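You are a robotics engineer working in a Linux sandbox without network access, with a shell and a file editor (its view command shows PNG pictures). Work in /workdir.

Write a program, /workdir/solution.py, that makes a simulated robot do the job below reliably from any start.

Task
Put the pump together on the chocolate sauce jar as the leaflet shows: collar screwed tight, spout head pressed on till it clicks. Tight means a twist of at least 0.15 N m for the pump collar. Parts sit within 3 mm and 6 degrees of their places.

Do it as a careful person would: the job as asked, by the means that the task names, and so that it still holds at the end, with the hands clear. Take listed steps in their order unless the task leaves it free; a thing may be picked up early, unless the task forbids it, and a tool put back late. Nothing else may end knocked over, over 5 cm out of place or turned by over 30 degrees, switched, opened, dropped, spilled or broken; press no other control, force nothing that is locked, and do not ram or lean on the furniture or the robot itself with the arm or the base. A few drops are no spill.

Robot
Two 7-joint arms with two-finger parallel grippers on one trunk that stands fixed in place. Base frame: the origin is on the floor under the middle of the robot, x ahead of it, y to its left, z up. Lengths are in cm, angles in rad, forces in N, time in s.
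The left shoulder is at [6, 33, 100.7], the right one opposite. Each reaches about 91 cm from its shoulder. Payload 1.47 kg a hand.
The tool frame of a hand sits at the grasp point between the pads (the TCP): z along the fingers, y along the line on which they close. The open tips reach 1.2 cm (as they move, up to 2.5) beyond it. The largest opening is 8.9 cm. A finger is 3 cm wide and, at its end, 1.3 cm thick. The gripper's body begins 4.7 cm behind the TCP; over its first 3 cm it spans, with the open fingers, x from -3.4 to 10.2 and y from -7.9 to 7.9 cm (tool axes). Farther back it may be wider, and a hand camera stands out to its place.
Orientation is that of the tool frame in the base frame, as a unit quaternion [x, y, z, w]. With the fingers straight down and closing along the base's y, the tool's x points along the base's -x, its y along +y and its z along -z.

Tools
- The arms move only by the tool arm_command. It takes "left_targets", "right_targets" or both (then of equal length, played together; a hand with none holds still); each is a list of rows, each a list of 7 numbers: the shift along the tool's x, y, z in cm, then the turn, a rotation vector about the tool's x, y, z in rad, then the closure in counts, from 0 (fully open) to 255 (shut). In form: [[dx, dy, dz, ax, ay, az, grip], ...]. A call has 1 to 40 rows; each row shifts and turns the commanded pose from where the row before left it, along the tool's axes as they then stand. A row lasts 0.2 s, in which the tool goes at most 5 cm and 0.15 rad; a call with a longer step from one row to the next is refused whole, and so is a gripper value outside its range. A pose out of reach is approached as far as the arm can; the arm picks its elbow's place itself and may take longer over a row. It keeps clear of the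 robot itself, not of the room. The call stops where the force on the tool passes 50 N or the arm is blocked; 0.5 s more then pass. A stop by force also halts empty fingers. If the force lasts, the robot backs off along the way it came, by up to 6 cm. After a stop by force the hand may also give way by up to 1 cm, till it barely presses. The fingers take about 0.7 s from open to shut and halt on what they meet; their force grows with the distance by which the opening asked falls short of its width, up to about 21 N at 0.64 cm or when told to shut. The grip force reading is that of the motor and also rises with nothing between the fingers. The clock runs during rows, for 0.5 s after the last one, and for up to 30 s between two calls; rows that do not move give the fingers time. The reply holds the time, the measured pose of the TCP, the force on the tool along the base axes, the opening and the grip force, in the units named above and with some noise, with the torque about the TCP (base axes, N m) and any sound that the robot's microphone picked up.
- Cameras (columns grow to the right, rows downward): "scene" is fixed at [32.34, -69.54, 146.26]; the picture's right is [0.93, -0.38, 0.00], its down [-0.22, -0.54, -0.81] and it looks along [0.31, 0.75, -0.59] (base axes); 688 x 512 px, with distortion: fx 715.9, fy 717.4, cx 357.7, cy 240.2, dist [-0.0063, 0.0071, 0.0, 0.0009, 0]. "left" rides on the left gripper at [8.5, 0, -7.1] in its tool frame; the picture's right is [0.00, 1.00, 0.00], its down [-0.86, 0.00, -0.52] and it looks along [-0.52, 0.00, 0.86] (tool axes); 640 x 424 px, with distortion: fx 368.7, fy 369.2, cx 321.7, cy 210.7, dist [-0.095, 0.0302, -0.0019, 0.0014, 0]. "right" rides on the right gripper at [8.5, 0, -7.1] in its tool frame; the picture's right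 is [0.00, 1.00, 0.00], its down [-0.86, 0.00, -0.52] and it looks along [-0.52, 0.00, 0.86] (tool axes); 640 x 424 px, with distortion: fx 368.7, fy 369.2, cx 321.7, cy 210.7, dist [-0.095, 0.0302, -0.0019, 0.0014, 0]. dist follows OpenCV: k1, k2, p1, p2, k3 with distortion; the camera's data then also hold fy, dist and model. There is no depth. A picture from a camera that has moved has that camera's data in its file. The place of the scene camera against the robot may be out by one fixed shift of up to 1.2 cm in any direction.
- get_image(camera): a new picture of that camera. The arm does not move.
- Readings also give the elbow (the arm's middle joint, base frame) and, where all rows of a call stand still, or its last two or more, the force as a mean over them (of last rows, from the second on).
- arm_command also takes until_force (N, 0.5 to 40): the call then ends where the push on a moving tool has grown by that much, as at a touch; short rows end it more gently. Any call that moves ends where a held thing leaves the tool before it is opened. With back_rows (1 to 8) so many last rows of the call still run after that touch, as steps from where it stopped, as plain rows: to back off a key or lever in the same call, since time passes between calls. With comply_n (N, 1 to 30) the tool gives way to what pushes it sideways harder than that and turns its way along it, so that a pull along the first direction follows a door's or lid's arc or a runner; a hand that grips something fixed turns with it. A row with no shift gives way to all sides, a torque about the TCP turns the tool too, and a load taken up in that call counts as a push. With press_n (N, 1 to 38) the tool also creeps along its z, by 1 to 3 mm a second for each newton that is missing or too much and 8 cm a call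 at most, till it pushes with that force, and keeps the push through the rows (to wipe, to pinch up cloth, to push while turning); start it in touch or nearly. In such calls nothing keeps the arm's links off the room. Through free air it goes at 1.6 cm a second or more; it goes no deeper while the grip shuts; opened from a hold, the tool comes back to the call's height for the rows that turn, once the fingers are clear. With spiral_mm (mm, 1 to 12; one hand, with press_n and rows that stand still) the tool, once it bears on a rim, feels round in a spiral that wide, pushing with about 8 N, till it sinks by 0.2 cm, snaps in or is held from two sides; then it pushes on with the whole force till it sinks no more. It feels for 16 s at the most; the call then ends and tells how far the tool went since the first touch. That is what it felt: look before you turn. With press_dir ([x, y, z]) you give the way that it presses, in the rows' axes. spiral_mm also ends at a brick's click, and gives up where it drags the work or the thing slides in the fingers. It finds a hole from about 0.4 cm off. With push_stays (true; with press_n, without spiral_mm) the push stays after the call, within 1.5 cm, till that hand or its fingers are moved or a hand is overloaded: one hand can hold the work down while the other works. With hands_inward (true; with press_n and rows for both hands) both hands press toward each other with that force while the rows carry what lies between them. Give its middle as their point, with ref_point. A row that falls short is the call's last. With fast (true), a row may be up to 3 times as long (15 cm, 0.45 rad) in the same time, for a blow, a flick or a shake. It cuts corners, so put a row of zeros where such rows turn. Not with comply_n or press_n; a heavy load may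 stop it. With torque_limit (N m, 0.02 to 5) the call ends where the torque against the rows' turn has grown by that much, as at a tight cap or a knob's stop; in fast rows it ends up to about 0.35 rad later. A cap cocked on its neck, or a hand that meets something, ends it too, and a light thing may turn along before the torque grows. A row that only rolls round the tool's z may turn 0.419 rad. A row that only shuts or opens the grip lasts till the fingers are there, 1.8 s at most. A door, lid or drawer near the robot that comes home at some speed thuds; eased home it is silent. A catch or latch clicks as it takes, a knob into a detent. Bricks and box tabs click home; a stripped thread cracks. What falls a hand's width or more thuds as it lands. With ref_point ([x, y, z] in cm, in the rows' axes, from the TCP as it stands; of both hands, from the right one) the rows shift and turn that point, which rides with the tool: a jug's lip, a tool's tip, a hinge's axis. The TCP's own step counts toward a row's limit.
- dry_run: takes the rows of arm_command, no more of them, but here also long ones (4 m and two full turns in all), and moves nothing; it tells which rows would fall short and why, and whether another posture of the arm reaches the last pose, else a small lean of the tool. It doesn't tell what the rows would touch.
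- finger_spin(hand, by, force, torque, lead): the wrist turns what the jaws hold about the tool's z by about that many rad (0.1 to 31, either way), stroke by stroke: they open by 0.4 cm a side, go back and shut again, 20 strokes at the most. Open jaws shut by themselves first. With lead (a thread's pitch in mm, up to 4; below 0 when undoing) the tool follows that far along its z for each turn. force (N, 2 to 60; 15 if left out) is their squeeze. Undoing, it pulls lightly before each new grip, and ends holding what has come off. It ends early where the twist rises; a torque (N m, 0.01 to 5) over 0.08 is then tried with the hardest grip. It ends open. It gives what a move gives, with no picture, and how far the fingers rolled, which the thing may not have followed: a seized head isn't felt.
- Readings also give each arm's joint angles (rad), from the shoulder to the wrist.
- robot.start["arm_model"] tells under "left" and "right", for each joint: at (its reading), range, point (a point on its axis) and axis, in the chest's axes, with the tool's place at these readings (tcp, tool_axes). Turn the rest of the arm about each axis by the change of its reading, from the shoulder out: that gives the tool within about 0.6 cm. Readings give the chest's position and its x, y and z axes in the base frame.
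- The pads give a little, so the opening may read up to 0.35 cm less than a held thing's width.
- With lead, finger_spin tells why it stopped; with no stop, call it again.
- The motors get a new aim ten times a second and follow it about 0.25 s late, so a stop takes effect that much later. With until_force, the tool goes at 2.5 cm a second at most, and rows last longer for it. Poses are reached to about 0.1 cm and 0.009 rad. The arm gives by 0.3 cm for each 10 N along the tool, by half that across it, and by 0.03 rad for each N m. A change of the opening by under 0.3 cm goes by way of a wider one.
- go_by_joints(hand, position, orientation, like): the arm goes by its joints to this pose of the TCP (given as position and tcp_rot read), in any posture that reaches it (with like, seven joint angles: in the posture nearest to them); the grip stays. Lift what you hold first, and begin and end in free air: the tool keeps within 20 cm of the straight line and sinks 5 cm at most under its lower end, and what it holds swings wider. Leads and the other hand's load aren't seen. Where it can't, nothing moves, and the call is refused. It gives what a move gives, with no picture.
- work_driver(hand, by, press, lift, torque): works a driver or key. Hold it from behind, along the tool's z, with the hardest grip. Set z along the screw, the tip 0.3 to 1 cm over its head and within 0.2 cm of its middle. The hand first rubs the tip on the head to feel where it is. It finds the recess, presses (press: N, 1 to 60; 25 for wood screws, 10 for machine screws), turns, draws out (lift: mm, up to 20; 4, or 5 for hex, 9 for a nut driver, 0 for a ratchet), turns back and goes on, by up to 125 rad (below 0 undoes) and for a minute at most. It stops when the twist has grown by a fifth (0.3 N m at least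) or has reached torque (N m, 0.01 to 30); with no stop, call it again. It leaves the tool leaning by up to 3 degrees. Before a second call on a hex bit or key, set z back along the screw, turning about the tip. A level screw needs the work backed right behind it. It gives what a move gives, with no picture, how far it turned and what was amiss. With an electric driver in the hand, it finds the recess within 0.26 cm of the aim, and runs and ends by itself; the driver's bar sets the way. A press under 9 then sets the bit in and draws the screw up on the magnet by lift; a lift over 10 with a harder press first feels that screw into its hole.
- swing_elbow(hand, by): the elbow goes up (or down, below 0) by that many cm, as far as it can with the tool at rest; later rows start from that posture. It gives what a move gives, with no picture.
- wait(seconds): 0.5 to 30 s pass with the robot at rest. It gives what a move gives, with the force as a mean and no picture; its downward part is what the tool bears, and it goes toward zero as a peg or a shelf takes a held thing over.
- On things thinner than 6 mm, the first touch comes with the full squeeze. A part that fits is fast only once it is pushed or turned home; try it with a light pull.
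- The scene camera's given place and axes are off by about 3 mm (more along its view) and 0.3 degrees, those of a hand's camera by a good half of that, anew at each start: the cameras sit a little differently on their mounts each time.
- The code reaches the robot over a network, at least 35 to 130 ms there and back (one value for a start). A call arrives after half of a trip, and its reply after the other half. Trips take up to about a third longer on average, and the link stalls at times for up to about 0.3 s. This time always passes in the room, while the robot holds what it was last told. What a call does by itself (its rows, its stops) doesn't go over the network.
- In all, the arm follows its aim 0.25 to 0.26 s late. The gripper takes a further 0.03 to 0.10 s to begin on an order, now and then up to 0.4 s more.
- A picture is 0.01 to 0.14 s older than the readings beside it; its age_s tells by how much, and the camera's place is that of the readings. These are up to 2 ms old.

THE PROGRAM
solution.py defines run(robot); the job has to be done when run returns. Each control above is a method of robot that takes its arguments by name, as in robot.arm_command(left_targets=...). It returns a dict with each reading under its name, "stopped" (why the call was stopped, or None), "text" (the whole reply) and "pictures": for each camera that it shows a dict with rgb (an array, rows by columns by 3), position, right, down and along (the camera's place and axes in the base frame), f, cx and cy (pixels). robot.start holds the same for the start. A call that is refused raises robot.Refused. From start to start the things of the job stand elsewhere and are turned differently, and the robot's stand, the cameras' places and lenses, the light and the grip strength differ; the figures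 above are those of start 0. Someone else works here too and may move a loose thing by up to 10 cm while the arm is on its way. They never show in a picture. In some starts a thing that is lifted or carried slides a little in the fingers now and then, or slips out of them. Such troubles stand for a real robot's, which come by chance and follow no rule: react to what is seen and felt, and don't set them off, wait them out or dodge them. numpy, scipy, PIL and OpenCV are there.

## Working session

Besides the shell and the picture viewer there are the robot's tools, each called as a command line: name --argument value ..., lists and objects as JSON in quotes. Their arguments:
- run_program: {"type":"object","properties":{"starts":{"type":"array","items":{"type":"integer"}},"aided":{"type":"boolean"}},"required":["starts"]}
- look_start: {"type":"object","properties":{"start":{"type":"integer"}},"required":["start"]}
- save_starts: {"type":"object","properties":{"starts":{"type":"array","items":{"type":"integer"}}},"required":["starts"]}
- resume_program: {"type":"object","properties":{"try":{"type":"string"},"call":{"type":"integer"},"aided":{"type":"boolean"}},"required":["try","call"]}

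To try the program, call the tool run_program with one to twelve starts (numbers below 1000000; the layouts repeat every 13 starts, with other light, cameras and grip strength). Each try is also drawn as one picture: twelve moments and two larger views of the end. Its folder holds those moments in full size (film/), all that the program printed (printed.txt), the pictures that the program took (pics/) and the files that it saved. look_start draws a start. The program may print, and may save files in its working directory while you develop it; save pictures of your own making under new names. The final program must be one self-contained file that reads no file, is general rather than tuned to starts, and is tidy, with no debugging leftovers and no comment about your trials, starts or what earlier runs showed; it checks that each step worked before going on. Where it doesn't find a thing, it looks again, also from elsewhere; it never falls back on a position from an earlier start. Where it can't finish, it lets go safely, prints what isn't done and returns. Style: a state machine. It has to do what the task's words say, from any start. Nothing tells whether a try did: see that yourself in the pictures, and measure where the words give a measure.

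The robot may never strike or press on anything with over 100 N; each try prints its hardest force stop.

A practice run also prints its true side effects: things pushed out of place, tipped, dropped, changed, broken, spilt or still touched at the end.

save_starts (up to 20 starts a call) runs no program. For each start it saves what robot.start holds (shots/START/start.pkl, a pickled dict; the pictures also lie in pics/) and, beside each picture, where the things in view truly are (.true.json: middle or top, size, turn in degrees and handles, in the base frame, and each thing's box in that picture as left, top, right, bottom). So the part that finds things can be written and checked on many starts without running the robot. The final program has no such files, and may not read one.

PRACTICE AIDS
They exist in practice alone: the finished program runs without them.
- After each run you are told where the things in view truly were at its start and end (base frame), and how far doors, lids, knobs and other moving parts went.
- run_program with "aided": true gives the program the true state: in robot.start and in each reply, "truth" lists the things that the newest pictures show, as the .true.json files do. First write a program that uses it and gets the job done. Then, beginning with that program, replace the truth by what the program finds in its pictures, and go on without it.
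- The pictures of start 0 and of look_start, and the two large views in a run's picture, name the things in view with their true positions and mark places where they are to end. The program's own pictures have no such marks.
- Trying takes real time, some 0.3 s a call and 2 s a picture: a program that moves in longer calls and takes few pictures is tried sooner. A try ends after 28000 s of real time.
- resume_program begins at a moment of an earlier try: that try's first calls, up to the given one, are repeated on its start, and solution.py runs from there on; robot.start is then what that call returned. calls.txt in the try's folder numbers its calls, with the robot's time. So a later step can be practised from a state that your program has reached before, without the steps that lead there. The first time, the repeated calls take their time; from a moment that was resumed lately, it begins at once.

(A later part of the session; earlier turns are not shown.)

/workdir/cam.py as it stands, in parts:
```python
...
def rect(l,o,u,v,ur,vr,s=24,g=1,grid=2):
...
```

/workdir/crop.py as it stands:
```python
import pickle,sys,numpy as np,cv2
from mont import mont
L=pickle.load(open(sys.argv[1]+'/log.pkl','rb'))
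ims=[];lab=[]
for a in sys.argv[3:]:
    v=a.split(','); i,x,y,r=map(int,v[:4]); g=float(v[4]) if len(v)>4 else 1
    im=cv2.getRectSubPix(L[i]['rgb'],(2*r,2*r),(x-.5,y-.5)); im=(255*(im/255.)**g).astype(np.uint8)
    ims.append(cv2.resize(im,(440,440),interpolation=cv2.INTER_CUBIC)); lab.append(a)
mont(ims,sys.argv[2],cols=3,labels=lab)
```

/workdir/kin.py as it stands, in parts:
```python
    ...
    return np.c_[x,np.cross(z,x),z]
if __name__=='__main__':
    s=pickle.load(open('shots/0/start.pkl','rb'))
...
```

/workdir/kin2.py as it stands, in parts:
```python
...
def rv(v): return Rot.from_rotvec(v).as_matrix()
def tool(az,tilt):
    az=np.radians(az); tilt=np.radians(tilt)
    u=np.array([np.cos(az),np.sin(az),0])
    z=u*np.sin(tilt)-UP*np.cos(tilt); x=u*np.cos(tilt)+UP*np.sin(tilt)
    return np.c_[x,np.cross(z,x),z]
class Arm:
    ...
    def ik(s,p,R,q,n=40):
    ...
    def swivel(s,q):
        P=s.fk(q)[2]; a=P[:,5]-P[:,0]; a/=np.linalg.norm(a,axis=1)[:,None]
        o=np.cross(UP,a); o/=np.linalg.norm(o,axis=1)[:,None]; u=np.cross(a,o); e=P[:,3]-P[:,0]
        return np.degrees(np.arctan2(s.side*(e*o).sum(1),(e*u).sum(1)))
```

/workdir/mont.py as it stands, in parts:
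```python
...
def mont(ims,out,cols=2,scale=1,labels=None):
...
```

View /workdir/v/a.png

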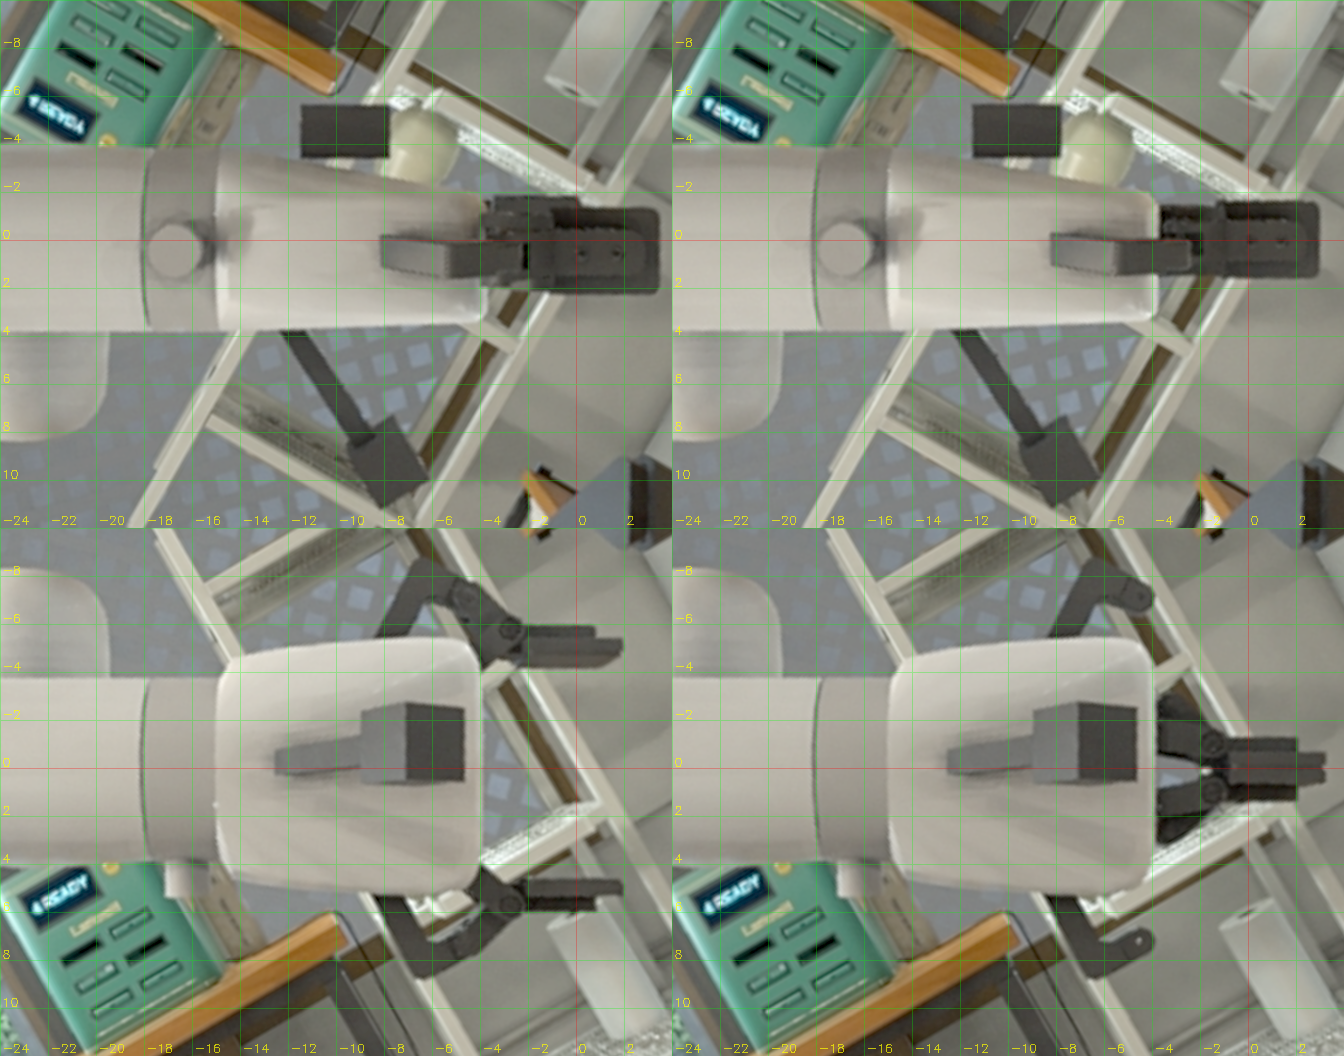

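View /workdir/v/b.png

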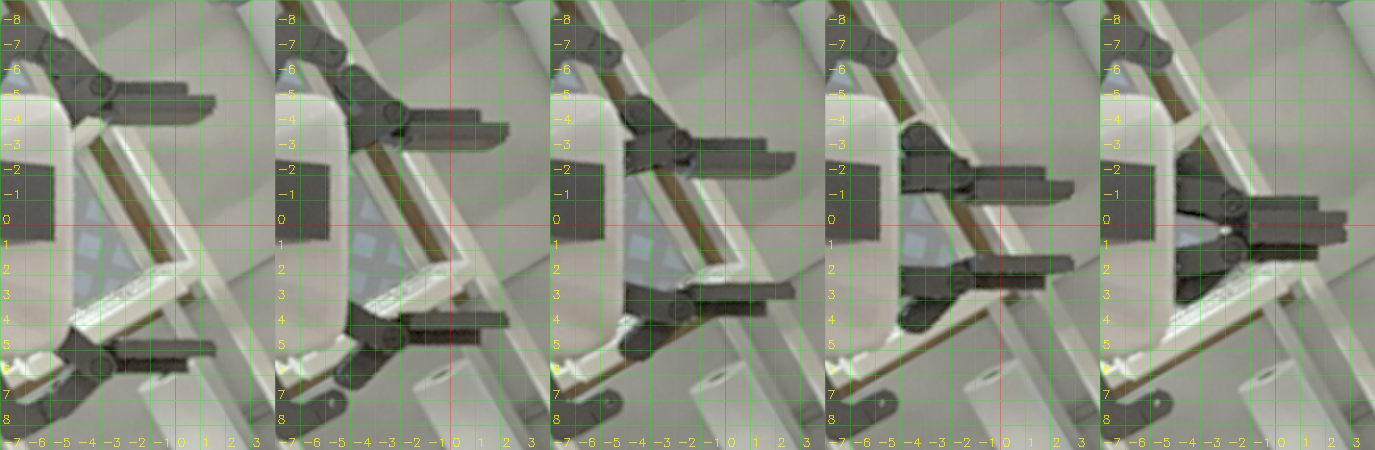

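```bash
cd /workdir; cat > t4.py <<'E'
from cam import *; from mont import mont
L=pickle.load(open('runs/002_start0/log.pkl','rb'))
UP=np.array([0,0,1.])
def side(i,c,ur,vr,s,g=1,grid=.5):
    l=L[i]; c=np.array(c); d=c-l['position']; u=np.cross(d,UP); u/=np.linalg.norm(u)
    return rect(l,c,u,-UP,ur,vr,s=s,g=g,grid=grid)
a=np.radians(53); ax=np.array([np.cos(a),np.sin(a),0.052])
ims=[rect(L[16],np.array([67.7,-9.6,76.3]),ax,np.cross(ax,UP),(-7,7),(-2.5,2.5),s=90,grid=.5)]
mont(ims,'v/a.png',cols=1)
a=np.radians(-165); ax=np.array([np.cos(a),np.sin(a),0])
ims=[rect(L[15],np.array([56,3.3,74.8]),ax,-UP,(-3,7),(-5,1.5),s=65,g=.6,grid=.5),rect(L[13],np.array([56,3.3,77.9]),ax,np.cross(ax,UP),(-3,7),(-3,3),s=65,g=.6,grid=.5),
 side(6,[69.5,6,88.7],(-6.5,6.5),(-2.5,6),50,.7),rect(L[4],np.array([69.5,6,88.7]),np.array([1.,0,0]),np.array([0,-1.,0]),(-3,3),(-2.2,2.2),s=100,grid=.5)]
mont(ims,'v/b.png',cols=2)
E
python3 t4.py
```

```text
(no output)
```

View /workdir/v/a.png

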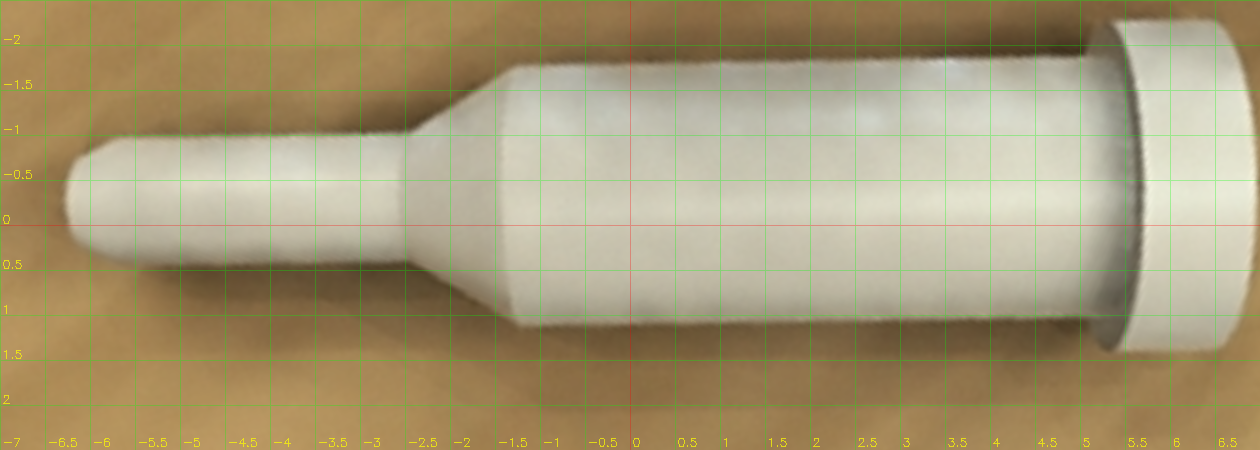

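View /workdir/v/b.png

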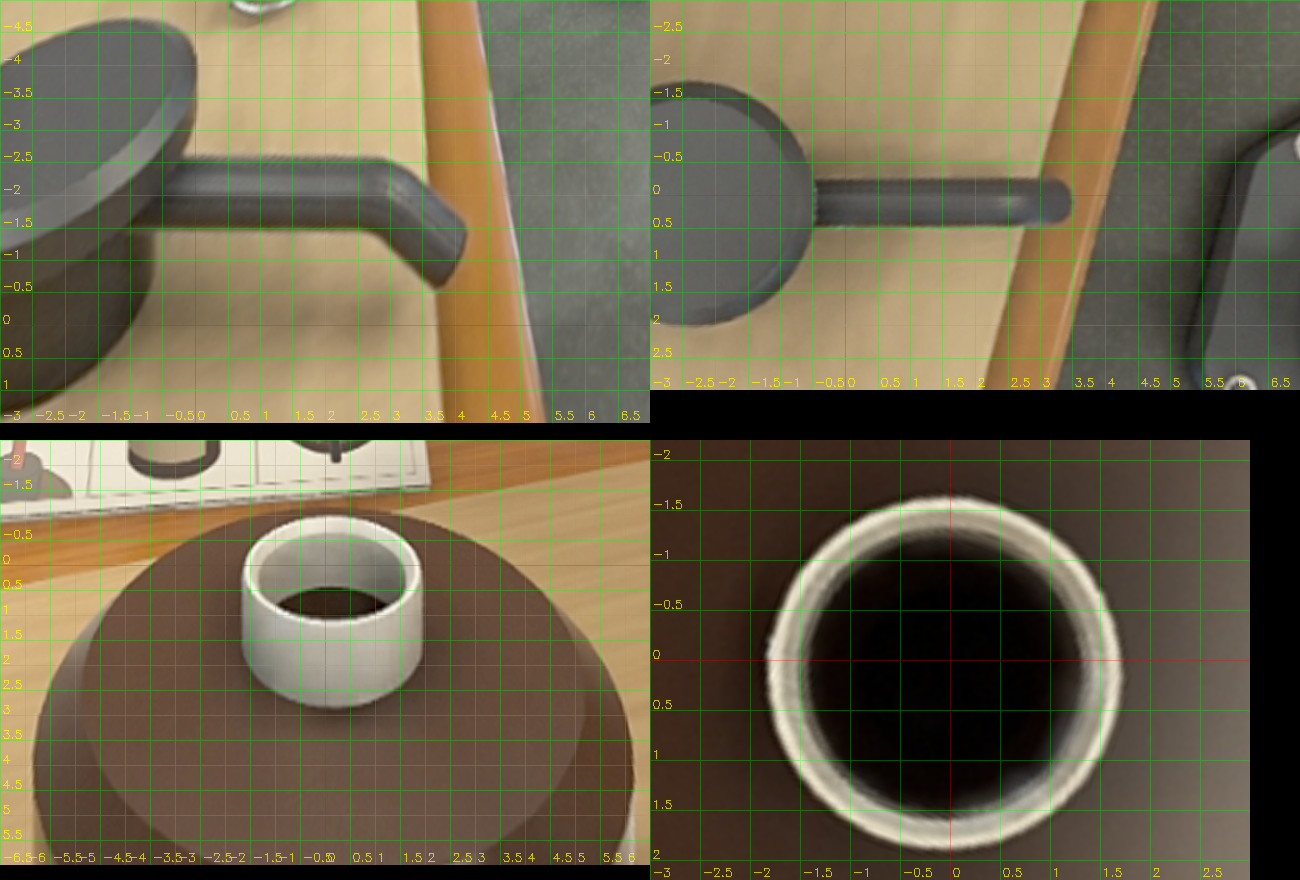

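```bash
cd /workdir; cat > lib2.py <<'E'
import time
np.set_printoptions(precision=2,suppress=True,linewidth=200)
def tip(w): return np.interp(w,[0,2.2,4.4,6.7,8.9],[2.48,2.5,2.33,1.9,1.2])
def cnt(w): return int(round(255*(1-w/8.89)))
class B:
    def __init__(s,robot):
        s.r=robot; s.last=dict(robot.start); s.truth={}; s.upd(robot.start); s.log=[]
        s.grip={h:(0 if s.last[h+'_gripper_force']<5 else 255) for h in('left','right')}
        s.cmd={h:s.pose(h) for h in s.grip}
        s.arms={h:Arm(robot.start,h) for h in s.grip} if 'arm_model' in robot.start else None
    def upd(s,o):
        s.last={**s.last,**o}
        for t in (o.get('truth') or []): s.truth[t['name']]=t
        return o
    def pose(s,h): return np.array(s.last[h+'_position'],float),Rot.from_quat(s.last[h+'_tcp_rot']).as_matrix()
    def rows(s,h,p,R,step=4,rstep=0.14,grip=None):
        p0,R0=s.cmd[h]; w=Rot.from_matrix(R0.T@R).as_rotvec()
        n=int(max(1,np.ceil(np.linalg.norm(p-p0)/step),np.ceil(np.linalg.norm(w)/rstep)))
        g=s.grip[h] if grip is None else grip; s.grip[h]=g
        return [[*map(float,(R0@rv(w*i/n)).T@(p-p0)/n),*map(float,w/n),g] for i in range(n)]
    def extra(s,o): return [l for l in o['text'].split('\n') if not l.startswith(('left','right','chest','clock'))]
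    def go(s,h,p=None,R=None,step=4,rstep=0.14,grip=None,still=0,**k):
        if R is None: R=s.cmd[h][1]
        p=s.cmd[h][0] if p is None else np.array(p,float)
        rows=s.rows(h,p,R,step,rstep,grip)+[[0]*6+[s.grip[h]]]*still
        o=s.upd(s.r.arm_command(**{h+'_targets':rows},**k))
        pp,RR=s.pose(h); s.cmd[h]=(pp,RR) if o['stopped'] or 'press_n' in k or 'comply_n' in k else (p,R)
        print('go',h,p,'err',pp-p,np.degrees(Rot.from_matrix(RR@R.T).as_rotvec()),'F',o[h+'_wrist_force'],'M',o[h+'_moment'],'w',o[h+'_width'],o[h+'_gripper_force'],'t',o['clock'],s.extra(o))
        return o
    def jgo(s,h,p,R):
        q,sc=best(s.arms[h],p,R)
        o=s.upd(s.r.go_by_joints(hand=h,position=list(map(float,p)),orientation=list(map(float,Rot.from_matrix(R).as_quat())),like=list(map(float,q))))
        s.cmd[h]=(np.array(p,float),R)
        print('jgo',h,np.array(p),'sc %.2f'%sc,q,'t',o['clock'],s.extra(o),'err',s.pose(h)[0]-p,'w',o[h+'_width'])
    def pic(s,c,tag=''):
        o=s.upd(s.r.get_image(camera=c)); p=dict(o['pictures'][c]); p['tag']=tag; p['cam']=c
        p['state']={k:v for k,v in s.last.items() if k not in('pictures','text','arm_model')}
        p['truth']=dict(s.truth)
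        s.log.append(p); print('pic',len(s.log)-1,c,tag,[(t['name'][-6:],t['centre'],t['yaw'],t['tilt']) for t in o.get('truth',[]) if 'board' not in t['name'] and (t['centre'][2]>80)]); return p
    def save(s): pickle.dump(s.log,open('log.pkl','wb'))
HOME=np.array([-0.6,1.05,1.35,1.8,-1.6,0.75,0.9])
def best(a,p,R,n=150):
    rng=np.random.default_rng(0); q0=np.clip(HOME+rng.normal(0,1,(n,7))*[.4,.3,.4,.4,1.5,.8,1.5],a.lo,a.hi)
    q,e,sv=a.ik(np.array(p,float),R,q0); sw=a.swivel(q); m=np.minimum(q-a.lo,a.hi-q).min(1)
    sc=np.minimum(sv,.3)*5+np.minimum(m,.6)-np.abs(sw-55)/60-10*(e>1e-3)-3*(q[:,1]<0)-0.1*np.abs(q-HOME).sum(1)
    i=sc.argmax(); return q[i],sc[i]
def frame(a):
    a=a/np.linalg.norm(a); u=-UP+a*a[2]; u/=np.linalg.norm(u)
    return np.c_[u,np.cross(a,u),a]
E
cat kin2.py lib2.py > solution.py; cat >> solution.py <<'E'
def run(robot):
    b=B(robot)
    try: job(b)
    finally: b.save()
def watch(b,h,J):
    az=-70 if h=='left' else 70; R=tool(az,90)
    b.jgo(h,J-13*R[:,2]+UP*9,R)
def job(b):
    Z=74.8; J=np.array([69.5,6,88.7])
    b.jgo('left',[50,30,108],tool(0,35)); b.jgo('right',[50,-25,108],tool(0,35))
    b.pic('right'); b.pic('left')
    t=b.truth['pump barrel']; a=np.radians(t['yaw']-90); ax=np.array([np.cos(a),np.sin(a),0.052]); P=frame(ax)
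    fl=np.array(t['centre'])+P[:,2]*5.65
    R=P@tool(0,80); g=fl-R[:,2]*1.3
    b.jgo('right',g+UP*20,R); b.go('right',g+UP*8,grip=cnt(6)); b.pic('right','pregrasp')
    b.go('right',g,step=1,until_force=8); b.pic('right','at grasp'); b.go('right',grip=255); b.pic('right','gripped')
    b.go('right',g+UP*26); b.pic('right','lifted')
    watch(b,'left',J)
    R=tool(25,80); g=J+UP*13.5-R[:,2]*1.3
    b.jgo('right',g+UP*3,R); b.go('right',g); b.pic('right','over'); b.pic('left','over')
    b.go('right',g-UP*11.3,step=1,until_force=6); b.pic('right','in'); b.pic('left','in')
    b.go('right',grip=cnt(6)); b.pic('left','released'); b.go('right',g); b.pic('right','after')
    b.jgo('right',[50,-25,108],tool(0,35)); watch(b,'right',J)
    F=J+UP*1.0
    # spring
    s=np.array(b.truth['pump spring']['centre']); R=tool(-20,45); g=np.array([s[0],s[1],Z+4.6])-R[:,2]*0.0
    b.jgo('left',g+UP*22,R); b.go('left',g+UP*6,grip=cnt(4.5)); b.pic('left','pregrasp')
    b.go('left',g,step=1,until_force=8); b.pic('left','at grasp'); b.go('left',grip=255); b.pic('left','gripped')
    b.go('left',g+UP*8); b.pic('left','lifted');b.go('left',g+UP*20)
    g=F+UP*5.6; b.go('left',g+UP*4); b.go('left',g); b.pic('left','over'); b.pic('right','over')
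    b.go('left',g-UP*2.5,step=.3,until_force=3); b.pic('left','in'); b.pic('right','in')
    b.go('left',grip=cnt(4.5)); b.pic('left','released'); b.go('left',g+UP*4); b.pic('left','after'); b.pic('right','after')
    # plunger
    s=np.array(b.truth['pump plunger']['centre']); g=np.array([s[0],s[1],Z+8.0])
    b.go('left',g+UP*17);b.go('left',g+UP*6); b.pic('left','pregrasp')
    b.go('left',g,step=1,until_force=8); b.pic('left','at grasp'); b.go('left',grip=255); b.pic('left','gripped')
    b.go('left',g+UP*2,step=.5); b.go('left',g+UP*8); b.pic('left','lifted');b.go('left',g+UP*20)
    g=F+UP*9; b.go('left',g+UP*4); b.go('left',g); b.pic('left','over'); b.pic('right','over')
    b.go('left',g-UP*6,step=.3,until_force=3,still=3); b.pic('left','in'); b.pic('right','in')
    b.go('left',grip=cnt(4.5)); b.pic('left','released'); b.go('left',g+UP*4); b.pic('left','after'); b.pic('right','after')
E
```

```text
(no output)
```

run_program --starts '[0]' --aided true

```text
start 0: the program crashed; ended at 11 s after 5 calls; force stops 0; side effects: none; picture: runs/004_start0/film.png
truly, at the start (base frame, cm): pump barrel middle [67.7, -9.6, 76.3], turned 143.0 degrees; pump spring middle [55.9, 9.7, 76.8], turned -17.0 degrees; pump plunger middle [62.5, 20.0, 79.0], turned -90.0 degrees; pump collar middle [73.6, -24.6, 76.2], turned -16.0 degrees; spout head middle [56.0, 3.3, 76.3], turned -75.0 degrees; chocolate sauce jar middle [69.5, 6.0, 81.7], turned -90.0 degrees; sauce pump board middle [73.5, 6.0, 76.1], turned -90.0 degrees
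truly, at the end (base frame, cm): pump barrel middle [67.7, -9.6, 76.3], turned 143.0 degrees; pump spring middle [55.9, 9.7, 76.8], turned -17.0 degrees; pump plunger middle [62.5, 20.0, 79.0], turned -90.0 degrees; pump collar middle [73.6, -24.6, 76.2], turned -16.0 degrees; spout head middle [56.0, 3.3, 76.3], turned -75.0 degrees; chocolate sauce jar middle [69.5, 6.0, 81.7], turned -90.0 degrees
jgo left [ 50  30 108] sc 1.70 [-1.91  0.94  2.32  2.39 -1.07  1.07  0.83] t 5.0 [] err [-0.01 -0.05  0.  ] w 8.87
jgo right [ 50 -25 108] sc 1.71 [-1.7   0.95  2.3   2.36 -1.15  1.18  1.  ] t 10.9 [] err [-0.02 -0.01 -0.02] w 8.89
pic 0 right  [('ce jar', [69.5, 6.0, 81.7], -90.0, 0)]
pic 1 left  [('ce jar', [69.5, 6.0, 81.7], -90.0, 0)]
Traceback (most recent call last):
  File "solution.py", line 90, in run
    try: job(b)
         ~~~^^^
  File "solution.py", line 102, in job
    b.jgo('right',g+UP*20,R); b.go('right',g+UP*8,grip=cnt(6)); b.pic('right','pregrasp')
    ~~~~~^^^^^^^^^^^^^^^^^^^
  File "solution.py", line 70, in jgo
    o=s.upd(s.r.go_by_joints(hand=h,position=list(map(float,p)),orientation=list(map(float,Rot.from_matrix(R).as_quat())),like=list(map(float,q))))
            ~~~~~~~~~~~~~~~~^^^^^^^^^^^^^^^^^^^^^^^^^^^^^^^^^^^^^^^^^^^^^^^^^^^^^^^^^^^^^^^^^^^^^^^^^^^^^^^^^^^^^^^^^^^^^^^^^^^^^^^^^^^^^^^^^^^^^^
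Refused: it found no way there; nothing moved
```

```bash
mkdir -p /workdir/src; cd /workdir/src; cat > a_geometry.py <<'E'
import enum
import itertools
from dataclasses import dataclass, field

import cv2
import numpy as np
from scipy.optimize import least_squares, minimize
from scipy.spatial.transform import Rotation

# ---------------------------------------------------------------------------
# Geometry. Lengths are in cm, in the robot's base frame unless stated.
# ---------------------------------------------------------------------------

UP = np.array([0.0, 0.0, 1.0])
HANDS = ("left", "right")


def unit(v):
    return v / np.linalg.norm(v, axis=-1, keepdims=True)


def rotation(vector):
    return Rotation.from_rotvec(vector).as_matrix()


def rotation_vector(matrix):
    return Rotation.from_matrix(matrix).as_rotvec()


def yaw(degrees):
    return rotation(UP * np.radians(degrees))


def heading(v):
    return np.degrees(np.arctan2(v[1], v[0]))


def wrap(degrees):
    return (degrees + 180.0) % 360.0 - 180.0


def lean(a, b=UP):
    """The angle between two directions, in degrees."""
    return np.degrees(np.arccos(np.clip(unit(a) @ unit(b), -1.0, 1.0)))


def tool_axes(azimuth, tilt):
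    """Fingers leaning out from straight down by tilt towards azimuth, closing level.

    The hand camera is on top for a positive tilt and underneath for a negative one.
    """
    return yaw(azimuth) @ rotation([0.0, -np.radians(tilt), 0.0]) @ np.diag([1.0, -1.0, -1.0])


class Pose:
    """A place p and axes R (as columns)."""

    def __init__(self, p, R=None):
        self.p = np.array(p, float)
        self.R = np.eye(3) if R is None else np.array(R, float)

    def __matmul__(self, other):
        return Pose(self.p + self.R @ other.p, self.R @ other.R)

    @property
    def axis(self):
        return self.R[:, 2]

    def inverse(self):
        return Pose(-self.R.T @ self.p, self.R.T)

    def apply(self, points):
        return np.asarray(points) @ self.R.T + self.p

    def shifted(self, shift):
        return Pose(self.p + shift, self.R)

    def raised(self, height):
        return self.shifted(UP * height)

    def turned(self, R, about):
        return Pose(about + R @ (self.p - about), R @ self.R)

    def steps_to(self, goal, step, turn):
        """Even steps to goal, of at most step cm and turn rad each."""
        w = rotation_vector(self.R.T @ goal.R)
        n = int(np.ceil(max(np.linalg.norm(goal.p - self.p) / step, np.linalg.norm(w) / turn, 1e-6)))
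        return [Pose(self.p + (goal.p - self.p) * k / n, self.R @ rotation(w * k / n))
                for k in range(1, n + 1)]


def along_path(start, poses, step=3.0, turn=0.14):
    steps = [start]
    for pose in poses:
        steps += steps[-1].steps_to(pose, step, turn)
    return steps[1:]


E
cat > b_plan.py <<'E'
# ---------------------------------------------------------------------------
# Kinematics and clearance
# ---------------------------------------------------------------------------

FULL_OPENING = 8.89
EASY_POSTURE = np.array([-0.6, 1.05, 1.35, 1.8, -1.6, 0.75, 0.9])
POSTURE_SPREAD = np.array([0.5, 0.3, 0.5, 0.4, 1.6, 0.8, 1.8])


def tip_reach(opening):
    """How far the finger tips reach beyond the TCP."""
    return float(np.interp(opening, [0.0, 2.2, 4.4, 6.7, 8.9], [2.5, 2.5, 2.35, 1.9, 1.2]))


def hand_spheres(opening):
    """The gripper as spheres (x, y, z, radius) in the tool frame."""
    tip, half = tip_reach(opening), opening / 2
    spheres = [(9.3, 0, -8, 2.4), (6, 0, -11, 1.2), (0, 0, -16, 4.6), (0, 0, -20, 4.2), (0, 0, -24, 4.6)]
    spheres += [(x, 0, -6.1, 1.6) for x in (-0.6, 2.0)]
    for s in (-1, 1):
        spheres += [(x, s * (half + 0.65), tip - z, 0.65)
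                    for x in (-0.85, 0.0, 0.85) for z in (0.7, 1.8, 2.9, 4.0)]
        spheres += [(x, s * (half + 0.3), tip - 0.3, 0.3) for x in (-1.25, 1.25)]
        spheres += [(x, s * (half + 1.5), tip - 5.3, 1.3) for x in (-0.4, 0.4)]
        spheres += [(0, s * 7.2, -5.3, 1.0), (0, s * 7.3, -6.8, 1.1), (0, s * 5.8, -7.8, 1.1)]
        spheres += [(x, s * y, -6.1, 1.6) for x in (-0.6, 2.0) for y in (1.8, 3.6)]
        spheres += [(0.3, s * 1.8, z, 3.5) for z in (-9.5, -12.5)]
        spheres += [(-4.5, s * 0.8, z, 1.6) for z in (-8.8, -10.6)]
    return np.array(spheres, float)


def placed(spheres, p, R):
    """Spheres of a moving frame, for many poses (p, R) of that frame."""
    centres = np.einsum("nij,mj->nmi", R, spheres[:, :3]) + p[:, None]
    return np.concatenate([centres, np.broadcast_to(spheres[:, 3:], (*centres.shape[:2], 1))], 2)


class Obstacles:
    """The board as a floor, the far side of the table as a wall, and cylinders."""

    def __init__(self, floor, wall, cylinders):
        self.floor, self.wall = floor, wall
        self.cylinders = cylinders

    def gap_to_things(self, spheres):
        centres, gap = spheres[..., :3], self.wall - spheres[..., 0]
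        for foot, top, radius in self.cylinders:
            length = np.linalg.norm(top - foot)
            offset = centres - (foot + top) / 2
            height = offset @ ((top - foot) / length)
            out = np.sqrt(np.maximum((offset ** 2).sum(-1) - height ** 2, 0.0)) - radius
            over = np.abs(height) - length / 2
            gap = np.minimum(gap, np.hypot(np.maximum(out, 0), np.maximum(over, 0))
                             + np.minimum(np.maximum(out, over), 0))
        return (gap - spheres[..., 3]).min(-1)

    def gap_to_floor(self, spheres):
        return (spheres[..., 2] - spheres[..., 3]).min(-1) - self.floor

    def gap(self, spheres):
        return np.minimum(self.gap_to_things(spheres), self.gap_to_floor(spheres))


class Kinematics:
    """One arm's model. Joint angles q come in batches, one posture to a row."""

    def __init__(self, start, hand):
        model, chest = start["arm_model"][hand], np.array(start["chest position"])
        self.side = 1 if hand == "left" else -1
        self.at = np.array(model["at"])
        self.low, self.high = np.array(model["range"]).T
        self.points = np.array(model["point"]) + chest
        self.axes = unit(np.array(model["axis"]))
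        self.cross = np.array([np.cross(np.eye(3), axis) for axis in self.axes])
        self.tool = Pose(np.array(model["tcp"]) + chest, np.array(model["tool_axes"]).T)
        self.shoulder = self.points[0]
        spread = np.random.default_rng(0).normal(size=(48, 7)) * POSTURE_SPREAD
        self.seeds = np.clip(EASY_POSTURE + spread, self.low, self.high)

    def forward(self, q):
        """The TCP's place and axes, and a point on each joint's axis with that axis."""
        R, shift = np.tile(np.eye(3), (len(q), 1, 1)), np.zeros((len(q), 3))
        points, axes = np.empty((2, len(q), 7, 3))
        angle = (q - self.at)[..., None, None]
        for i, K in enumerate(self.cross):
            points[:, i], axes[:, i] = R @ self.points[i] + shift, R @ self.axes[i]
            R = R @ (np.eye(3) + np.sin(angle[:, i]) * K + (1 - np.cos(angle[:, i])) * (K @ K))
            shift = points[:, i] - R @ self.points[i]
        return R @ self.tool.p + shift, R @ self.tool.R, points, axes

    @staticmethod
    def jacobian(p, points, axes):
        return np.concatenate([np.cross(axes, p[:, None] - points) / 30, axes], 2).transpose(0, 2, 1)

    def solve(self, pose, q, rounds):
        """Least-motion steps from q to the pose, as the arm makes them; also who got there."""
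        for _ in range(rounds + 1):
            p, R, points, axes = self.forward(q)
            error = np.c_[(pose.p - p) / 30, rotation_vector(pose.R @ R.transpose(0, 2, 1))]
            J = self.jacobian(p, points, axes)
            JT = J.transpose(0, 2, 1)
            step = (JT @ np.linalg.solve(J @ JT + 5e-4 * np.eye(6), error[..., None]))[..., 0]
            step *= np.minimum(1, 0.4 / (np.abs(step).max(1, keepdims=True) + 1e-9))
            q = np.clip(q + step, self.low, self.high)
        return q, np.abs(error).max(1) < 3e-3

    def strain(self, q):
        """0 for an easy posture, more near a joint's end or a singular one, infinite at them."""
        p, _, points, axes = self.forward(q)
        agility = np.linalg.svd(self.jacobian(p, points, axes), compute_uv=False)[:, -1]
        margin = np.minimum(q - self.low, self.high - q).min(1)
        margin = np.minimum(margin, np.minimum(2.95 - q[:, 3], 2.4 - q[:, 5]))
        elbow = points[:, 3] - self.shoulder
        reach = unit(points[:, 5] - self.shoulder)
        outward = unit(np.cross(UP, reach))
        swivel = np.arctan2(self.side * (elbow * outward).sum(1), (elbow * np.cross(reach, outward)).sum(1))
        strain = (np.maximum(0, 1 - agility / 0.22) * 2 + np.maximum(0, 1 - margin / 0.6) * 1.5
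                  + np.maximum(0, np.abs(swivel - 0.8) - 0.4))
        return np.where((agility < 0.045) | (margin < 0.1), np.inf, strain)

    def follow(self, q, poses):
        """The postures along the poses, and the worst strain up to each."""
        postures, strains, worst = [], [], np.zeros(len(q))
        for pose in poses:
            q, there = self.solve(pose, q, 3)
            worst = np.maximum(worst, np.where(there, self.strain(q), np.inf))
            postures.append(q)
            strains.append(worst)
        return np.array(postures), np.array(strains)

    def link_spheres(self, q):
        points = self.forward(q)[2]
        shoulder, elbow, wrist, flange = points[:, 0], points[:, 3], points[:, 5], points[:, 6]
        centres = [shoulder, (shoulder + elbow) / 2, elbow, (2 * elbow + wrist) / 3,
                   (elbow + 2 * wrist) / 3, wrist, flange]
        radii = np.broadcast_to([[8.0], [9.0], [9.5], [9.0], [8.0], [7.5], [4.5]], (len(q), 7, 1))
        return np.concatenate([np.stack(centres, 1), radii], 2)


class Arm:
    """One arm: its readings, its moves, and routes that keep it clear of the table's things."""

    def __init__(self, robot, hand, readings):
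        self.robot, self.hand, self.readings = robot, hand, readings
        self.model = Kinematics(robot.start, hand)
        self.aim = self.pose
        self.closure = 0
        self.load = np.zeros((0, 4))
        self.mount_error = np.zeros(6)
        self.other = None

    def reading(self, name):
        return np.array(self.readings[f"{self.hand}_{name}"], float)

    @property
    def pose(self):
        return Pose(self.reading("position"), Rotation.from_quat(self.reading("tcp_rot")).as_matrix())

    @property
    def q(self):
        return self.reading("joint angles")

    @property
    def opening(self):
        return float(self.reading("width"))

    def note(self, reply):
        self.readings.update(reply)
        return reply

    def move(self, *poses, step=3.0, turn=0.14, still=0, **options):
        """Straight moves through the poses, then still rows. Returns the last reply."""
        steps = along_path(self.aim, poses, step, turn)
        steps += [(steps or [self.aim])[-1]] * still
        for first in range(0, len(steps), 40):
            rows = []
            for pose in steps[first:first + 40]:
                change = self.aim.inverse() @ pose
                rows.append([*change.p.tolist(), *rotation_vector(change.R).tolist(), self.closure])
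                self.aim = pose
            reply = self.note(self.robot.arm_command(**{f"{self.hand}_targets": rows}, **options))
            if reply["stopped"] or "press_n" in options or "comply_n" in options:
                self.aim = self.pose
                break
        return reply

    def grip(self, opening):
        self.closure = int(np.clip(round(255 * (1 - opening / FULL_OPENING)), 0, 255))
        self.move(still=1)

    def spheres(self, q):
        p, R, _, _ = self.model.forward(q)
        hand = np.r_[hand_spheres(self.opening), self.load]
        return np.concatenate([placed(hand, p, R), self.model.link_spheres(q)], 1)

    def gap_to_other(self, spheres):
        other = self.other.spheres(self.other.q[None])[0]
        mine, other = spheres[:, spheres[0, :, 3] > 1.05], other[other[:, 3] > 1.05]
        distance = np.linalg.norm(mine[:, :, None, :3] - other[:, :3], axis=-1)
        return (distance - mine[:, :, None, 3] - other[:, 3]).min((1, 2))

    def posture_for(self, poses, obstacles):
        """The best posture in which to begin a run through the poses, and its cost."""
        model = self.model
        q, there = model.solve(poses[-1], np.r_[model.seeds, self.q[None]], 30)
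        q = q[there & np.isfinite(model.strain(q))]
        if not len(q):
            return None, np.inf
        postures, strains = model.follow(q, [poses[-1]] + along_path(poses[-1], poses[-2::-1], 4.0))
        links = model.link_spheres(postures.reshape(-1, 7))
        gap = obstacles.gap(links).reshape(len(postures), -1).min(0)
        cost = (strains[-1] + 0.06 * np.abs(postures[-1] - self.q).sum(1)
                + 0.04 * np.abs(postures[-1] - EASY_POSTURE).sum(1) + np.where(gap < 1.0, np.inf, 0))
        best = cost.argmin()
        return postures[-1, best], cost[best]

    def column(self, pose, q, obstacles):
        """Poses with postures, up from this one in steps, drawn in where the reach ends."""
        column = [(pose, q)]
        inward = unit((self.model.shoulder - pose.p) * [1, 1, 0])
        least = min(1.0, obstacles.gap_to_things(self.spheres(q[None]))[0] - 0.3)
        while pose.p[2] < obstacles.floor + 34:
            for pull in (0.0, 2.5, 6.0):
                higher = pose.shifted(UP * 4 + inward * pull)
                postures, strains = self.model.follow(q[None], along_path(pose, [higher], 2.0))
                if (strains[-1, 0] < 2.2 or pull > 5 and np.isfinite(strains[-1, 0])) \
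                        and obstacles.gap_to_things(self.spheres(postures[:, 0])).min() > least:
                    break
            else:
                break
            pose, q = higher, postures[-1, 0]
            column.append((pose, q))
        return column

    def swing_is_clear(self, q0, q1, obstacles):
        """Whether the straight way in joint angles keeps well clear of everything."""
        q = np.linspace(q0, q1, 6 + int(np.abs(q1 - q0).max() / 0.08))
        p = self.model.forward(q)[0]
        if (np.linalg.norm(p - np.linspace(p[0], p[-1], len(p)), axis=1).max() > 16
                or p[:, 2].min() < min(p[0, 2], p[-1, 2]) - 3.5):
            return False
        spheres = self.spheres(q)
        return obstacles.gap(spheres).min() > 2.5 and self.gap_to_other(spheres).min() > 2.0

    def swing(self, pose, q):
        reply = self.note(self.robot.go_by_joints(
            hand=self.hand, position=pose.p.tolist(),
            orientation=Rotation.from_matrix(pose.R).as_quat().tolist(), like=q.tolist()))
        self.aim = self.pose if reply["stopped"] else pose
        return reply

    def travel(self, pose, q, obstacles):
        """Go to the pose in posture q: up, across by the joints, and down."""
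        outs, ins = self.column(self.aim, self.q, obstacles), self.column(pose, q, obstacles)
        pairs = sorted(itertools.product(range(len(outs)), range(len(ins))), key=sum)
        for i, j in pairs:
            if self.swing_is_clear(outs[i][1], ins[j][1], obstacles):
                if i:
                    self.move(*[p for p, _ in outs[1:i + 1]])
                self.swing(*ins[j])
                if j:
                    self.move(*[p for p, _ in ins[j - 1::-1]])
                return True
        return False


E
cd ..; cat > dev.py <<'E'
import pickle, time
np.set_printoptions(precision=2,suppress=True,linewidth=220)
class Spy:
    """Development wrapper: logs calls and pictures."""
    def __init__(s,robot):
        s.r=robot; s.start=robot.start; s.Refused=robot.Refused; s.log=[]; s.truth={}; s.state={}; s.n=0; s.tag=''; s.see(robot.start)
    def see(s,o):
        s.state.update({k:v for k,v in o.items() if k not in('pictures','text','arm_model','truth')})
        for t in o.get('truth') or []: s.truth[t['name']]=t
    def __getattr__(s,name):
        def call(**k):
            t0=time.process_time()
            try: o=getattr(s.r,name)(**k)
            except s.Refused as e: print('   !! refused',name,e); raise
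            if name!='dry_run': s.n+=1
            s.see(o)
            extra=[l for l in o['text'].split('\n') if not l.startswith(('left_','right_','chest','clock','left joints allow','right joints allow'))]
            if name=='get_image':
                p=dict(o['pictures'][k['camera']]); p.update(tag=s.tag,cam=k['camera'],state=dict(s.state),truth=dict(s.truth),seen=[t['name'] for t in o.get('truth') or []],call=s.n); s.log.append(p)
                print(f'  #{s.n} pic',len(s.log)-1,k['camera'],s.tag,*[(t['name'][-6:],t['centre'],t['yaw'],t['tilt']) for t in o.get('truth') or [] if t['name'][-3:] not in('ard','jar') and t['centre'][2]>79.1])
            elif name!='dry_run':
                h=k.get('hand') or ('left' if 'left_targets' in k else 'right')
                R=Rotation.from_quat(o[h+'_tcp_rot']).as_matrix(); opt={a:b for a,b in k.items() if a not in('left_targets','right_targets','hand','position','orientation','like')}
                print(f'  #{s.n} t={o["clock"]}',name[:5],h[0],len(k.get(h+'_targets',[])),opt or '',np.array(o[h+'_position']),'az %.1f tilt %.1f'%(heading(R[:,1])+90,lean(R[:,2],-UP)),'F',o[h+'_wrist_force'],'M',o[h+'_moment'],'w',o[h+'_width'],o[h+'_gripper_force'],*(['q',np.array(o[h+'_joint angles'])] if name[0]=='g' else []),*extra)
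            return o
        return call
    def save(s):
        import cv2
        for p in s.log: p['png']=cv2.imencode('.png',p.pop('rgb'))[1]
        pickle.dump({'log':s.log,'start':{k:v for k,v in s.start.items() if k!='pictures'}},open('log.pkl','wb'))
E
cat > proto.py <<'E'
Z=74.8
def frame(a):
    a=unit(a); u=unit(-UP+a*a[2]); return np.c_[u,np.cross(a,u),a]
def run(robot):
    spy=Spy(robot)
    try: job(spy)
    finally: spy.save()
def setup(r):
    rd=dict(r.start); A={h:Arm(r,h,rd) for h in HANDS}; A['left'].other=A['right']; A['right'].other=A['left']
    for a in A.values(): a.closure=255 if a.reading('gripper_force')>8 else int(round(255*(1-a.opening/8.89)))
    return A
def job(r):
    A=setup(r); L,R_=A['left'],A['right']
    J=np.array([69.5,6,88.7]); obs=Obstacles(Z,95,[(J-UP*13.9,J,5.6),(np.array([62.5,20,Z]),np.array([62.5,20,83.3]),1.)])
    def go(a,*poses):
        t=time.process_time(); q,c=a.posture_for(poses,obs); print('cost',c,q); assert a.travel(poses[0],q,obs); print('plan time',time.process_time()-t)
    def pic(c,tag): r.tag=tag; r.get_image(camera=c)
    def park(a): go(a,Pose([52,a.model.side*32,106],tool_axes(0,35)))
    def watch(a):
        R=tool_axes(-70*a.model.side,90); go(a,Pose(J-15*R[:,2]+UP*7,R))
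    park(L); park(R_); pic('right',''); pic('left','')
    t=r.truth['pump barrel']; an=np.radians(t['yaw']-90); P=frame(np.array([np.cos(an),np.sin(an),0.052]))
    fl=np.array(t['centre'])+P[:,2]*5.65
    R=P@tool_axes(0,80); g=Pose(fl-R[:,2]*1.3,R); a=R_
    go(a,g.raised(7),g); a.grip(6); pic('right','pregrasp')
    a.move(g,step=1,until_force=8); pic('right','at grasp'); a.grip(0); pic('right','gripped')
    a.move(g.raised(6)); pic('right','lifted')
    a.load=np.array([[*(g.inverse().apply(fl-P[:,2]*d)),1.8] for d in(0,3,6,9,11)])
    R=tool_axes(25,80); g=Pose(J+UP*13.5-R[:,2]*1.3,R)
    go(a,g,g.raised(-11)); watch(L); pic('right','over'); pic('left','over')
    a.move(g.raised(-11.3),step=1,until_force=6); pic('right','in'); pic('left','in')
    a.grip(6); a.load=a.load[:0]; pic('left','released'); a.move(g.raised(-3)); pic('right','after')
    park(a); park(L); watch(R_)
    F=J+UP*1.0; a=L
    s=r.truth['pump spring']['centre']; R=tool_axes(-20,45); g=Pose([s[0],s[1],Z+4.6],R)
    go(a,g.raised(7),g); a.grip(4.5); pic('left','pregrasp')
    a.move(g,step=1,until_force=8); pic('left','at grasp'); a.grip(0); pic('left','gripped')
    a.move(g.raised(8)); pic('left','lifted'); a.move(g.raised(20))
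    g=Pose(F+UP*5.6,R); a.move(g.raised(4),g); pic('left','over'); pic('right','over')
    a.move(g.raised(-2.5),step=.3,until_force=3); pic('left','in'); pic('right','in')
    a.grip(4.5); pic('left','released'); a.move(g.raised(4)); pic('left','after'); pic('right','after')
    s=r.truth['pump plunger']['centre']; g=Pose([s[0],s[1],Z+8.0],R)
    a.move(g.raised(17),g.raised(6)); pic('left','pregrasp')
    a.move(g,step=1,until_force=8); pic('left','at grasp'); a.grip(0); pic('left','gripped')
    a.move(g.raised(2),step=.5); a.move(g.raised(8)); pic('left','lifted'); a.move(g.raised(20))
    g=Pose(F+UP*9,R); a.move(g.raised(4),g); pic('left','over'); pic('right','over')
    a.move(g.raised(-6),step=.3,until_force=3,still=3); pic('left','in'); pic('right','in')
    a.grip(4.5); pic('left','released'); a.move(g.raised(4)); pic('left','after'); pic('right','after')
E
cat src/a_geometry.py src/b_plan.py dev.py proto.py > solution.py
cat > mont.py <<'E'
import pickle,sys,numpy as np,cv2
def load(d):
    L=pickle.load(open(d+'/log.pkl','rb'))
    if isinstance(L,dict):
        L=L['log']
        for p in L: p['rgb']=cv2.imdecode(p.pop('png'),1)
    return L
def mont(ims,out,cols=2,scale=1,labels=None):
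    h=max(i.shape[0] for i in ims); w=max(i.shape[1] for i in ims); rows=-(-len(ims)//cols)
    W=np.zeros((rows*h,cols*w,3),np.uint8)
    for j,im in enumerate(ims):
        im=np.ascontiguousarray(im).copy()
        if labels is not None: cv2.putText(im,str(labels[j]),(4,int(14/min(scale,1))),0,0.45/min(scale,1),(0,255,0),1 if scale>.7 else 2)
        W[(j//cols)*h:(j//cols)*h+im.shape[0],(j%cols)*w:(j%cols)*w+im.shape[1]]=im
    if scale!=1: W=cv2.resize(W,None,fx=scale,fy=scale,interpolation=cv2.INTER_AREA if scale<1 else cv2.INTER_CUBIC)
    cv2.imwrite(out,W[:,:,::-1])
if __name__=='__main__':
    L=load(sys.argv[1]); idx=list(map(int,sys.argv[3:])); n=len(idx)
    mont([L[i]['rgb'] for i in idx],sys.argv[2],cols=2 if n<=4 else 3,scale=1 if n<=4 else .7,labels=[f"{i} {L[i]['cam']} {L[i]['tag']}" for i in idx])
E
sed -i 's/from mont import mont/from mont import mont,load/; s/^L=pickle.*/L=load(sys.argv[1])/' crop.py
```

```text
(no output)
```

run_program --starts '[0]' --aided true

```text
start 0: the program crashed; ended at 0 s after 0 calls; force stops 0; side effects: none; picture: runs/005_start0/film.png
truly, at the start (base frame, cm): pump barrel middle [67.7, -9.6, 76.3], turned 143.0 degrees; pump spring middle [55.9, 9.7, 76.8], turned -17.0 degrees; pump plunger middle [62.5, 20.0, 79.0], turned -90.0 degrees; pump collar middle [73.6, -24.6, 76.2], turned -16.0 degrees; spout head middle [56.0, 3.3, 76.3], turned -75.0 degrees; chocolate sauce jar middle [69.5, 6.0, 81.7], turned -90.0 degrees; sauce pump board middle [73.5, 6.0, 76.1], turned -90.0 degrees
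truly, at the end (base frame, cm): pump barrel middle [67.7, -9.6, 76.3], turned 143.0 degrees; pump spring middle [55.9, 9.7, 76.8], turned -17.0 degrees; pump plunger middle [62.5, 20.0, 79.0], turned -90.0 degrees; pump collar middle [73.6, -24.6, 76.2], turned -16.0 degrees; spout head middle [56.0, 3.3, 76.3], turned -75.0 degrees; chocolate sauce jar middle [69.5, 6.0, 81.7], turned -90.0 degrees; sauce pump board middle [73.5, 6.0, 76.1], turned -90.0 degrees
cost 0.8572419857786847 [-1.77  1.07  2.19  2.37 -1.24  1.16  0.86]
Traceback (most recent call last):
  File "solution.py", line 400, in run
    try: job(spy)
         ~~~^^^^^
  File "solution.py", line 415, in job
    park(L); park(R_); pic('right',''); pic('left','')
    ~~~~^^^
  File "solution.py", line 412, in park
    def park(a): go(a,Pose([52,a.model.side*32,106],tool_axes(0,35)))
                 ~~^^^^^^^^^^^^^^^^^^^^^^^^^^^^^^^^^^^^^^^^^^^^^^^^^^
  File "solution.py", line 410, in go
    t=time.process_time(); q,c=a.posture_for(poses,obs); print('cost',c,q); assert a.travel(poses[0],q,obs); print('plan time',time.process_time()-t)
                                                                                   ~~~~~~~~^^^^^^^^^^^^^^^^
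AssertionError
```

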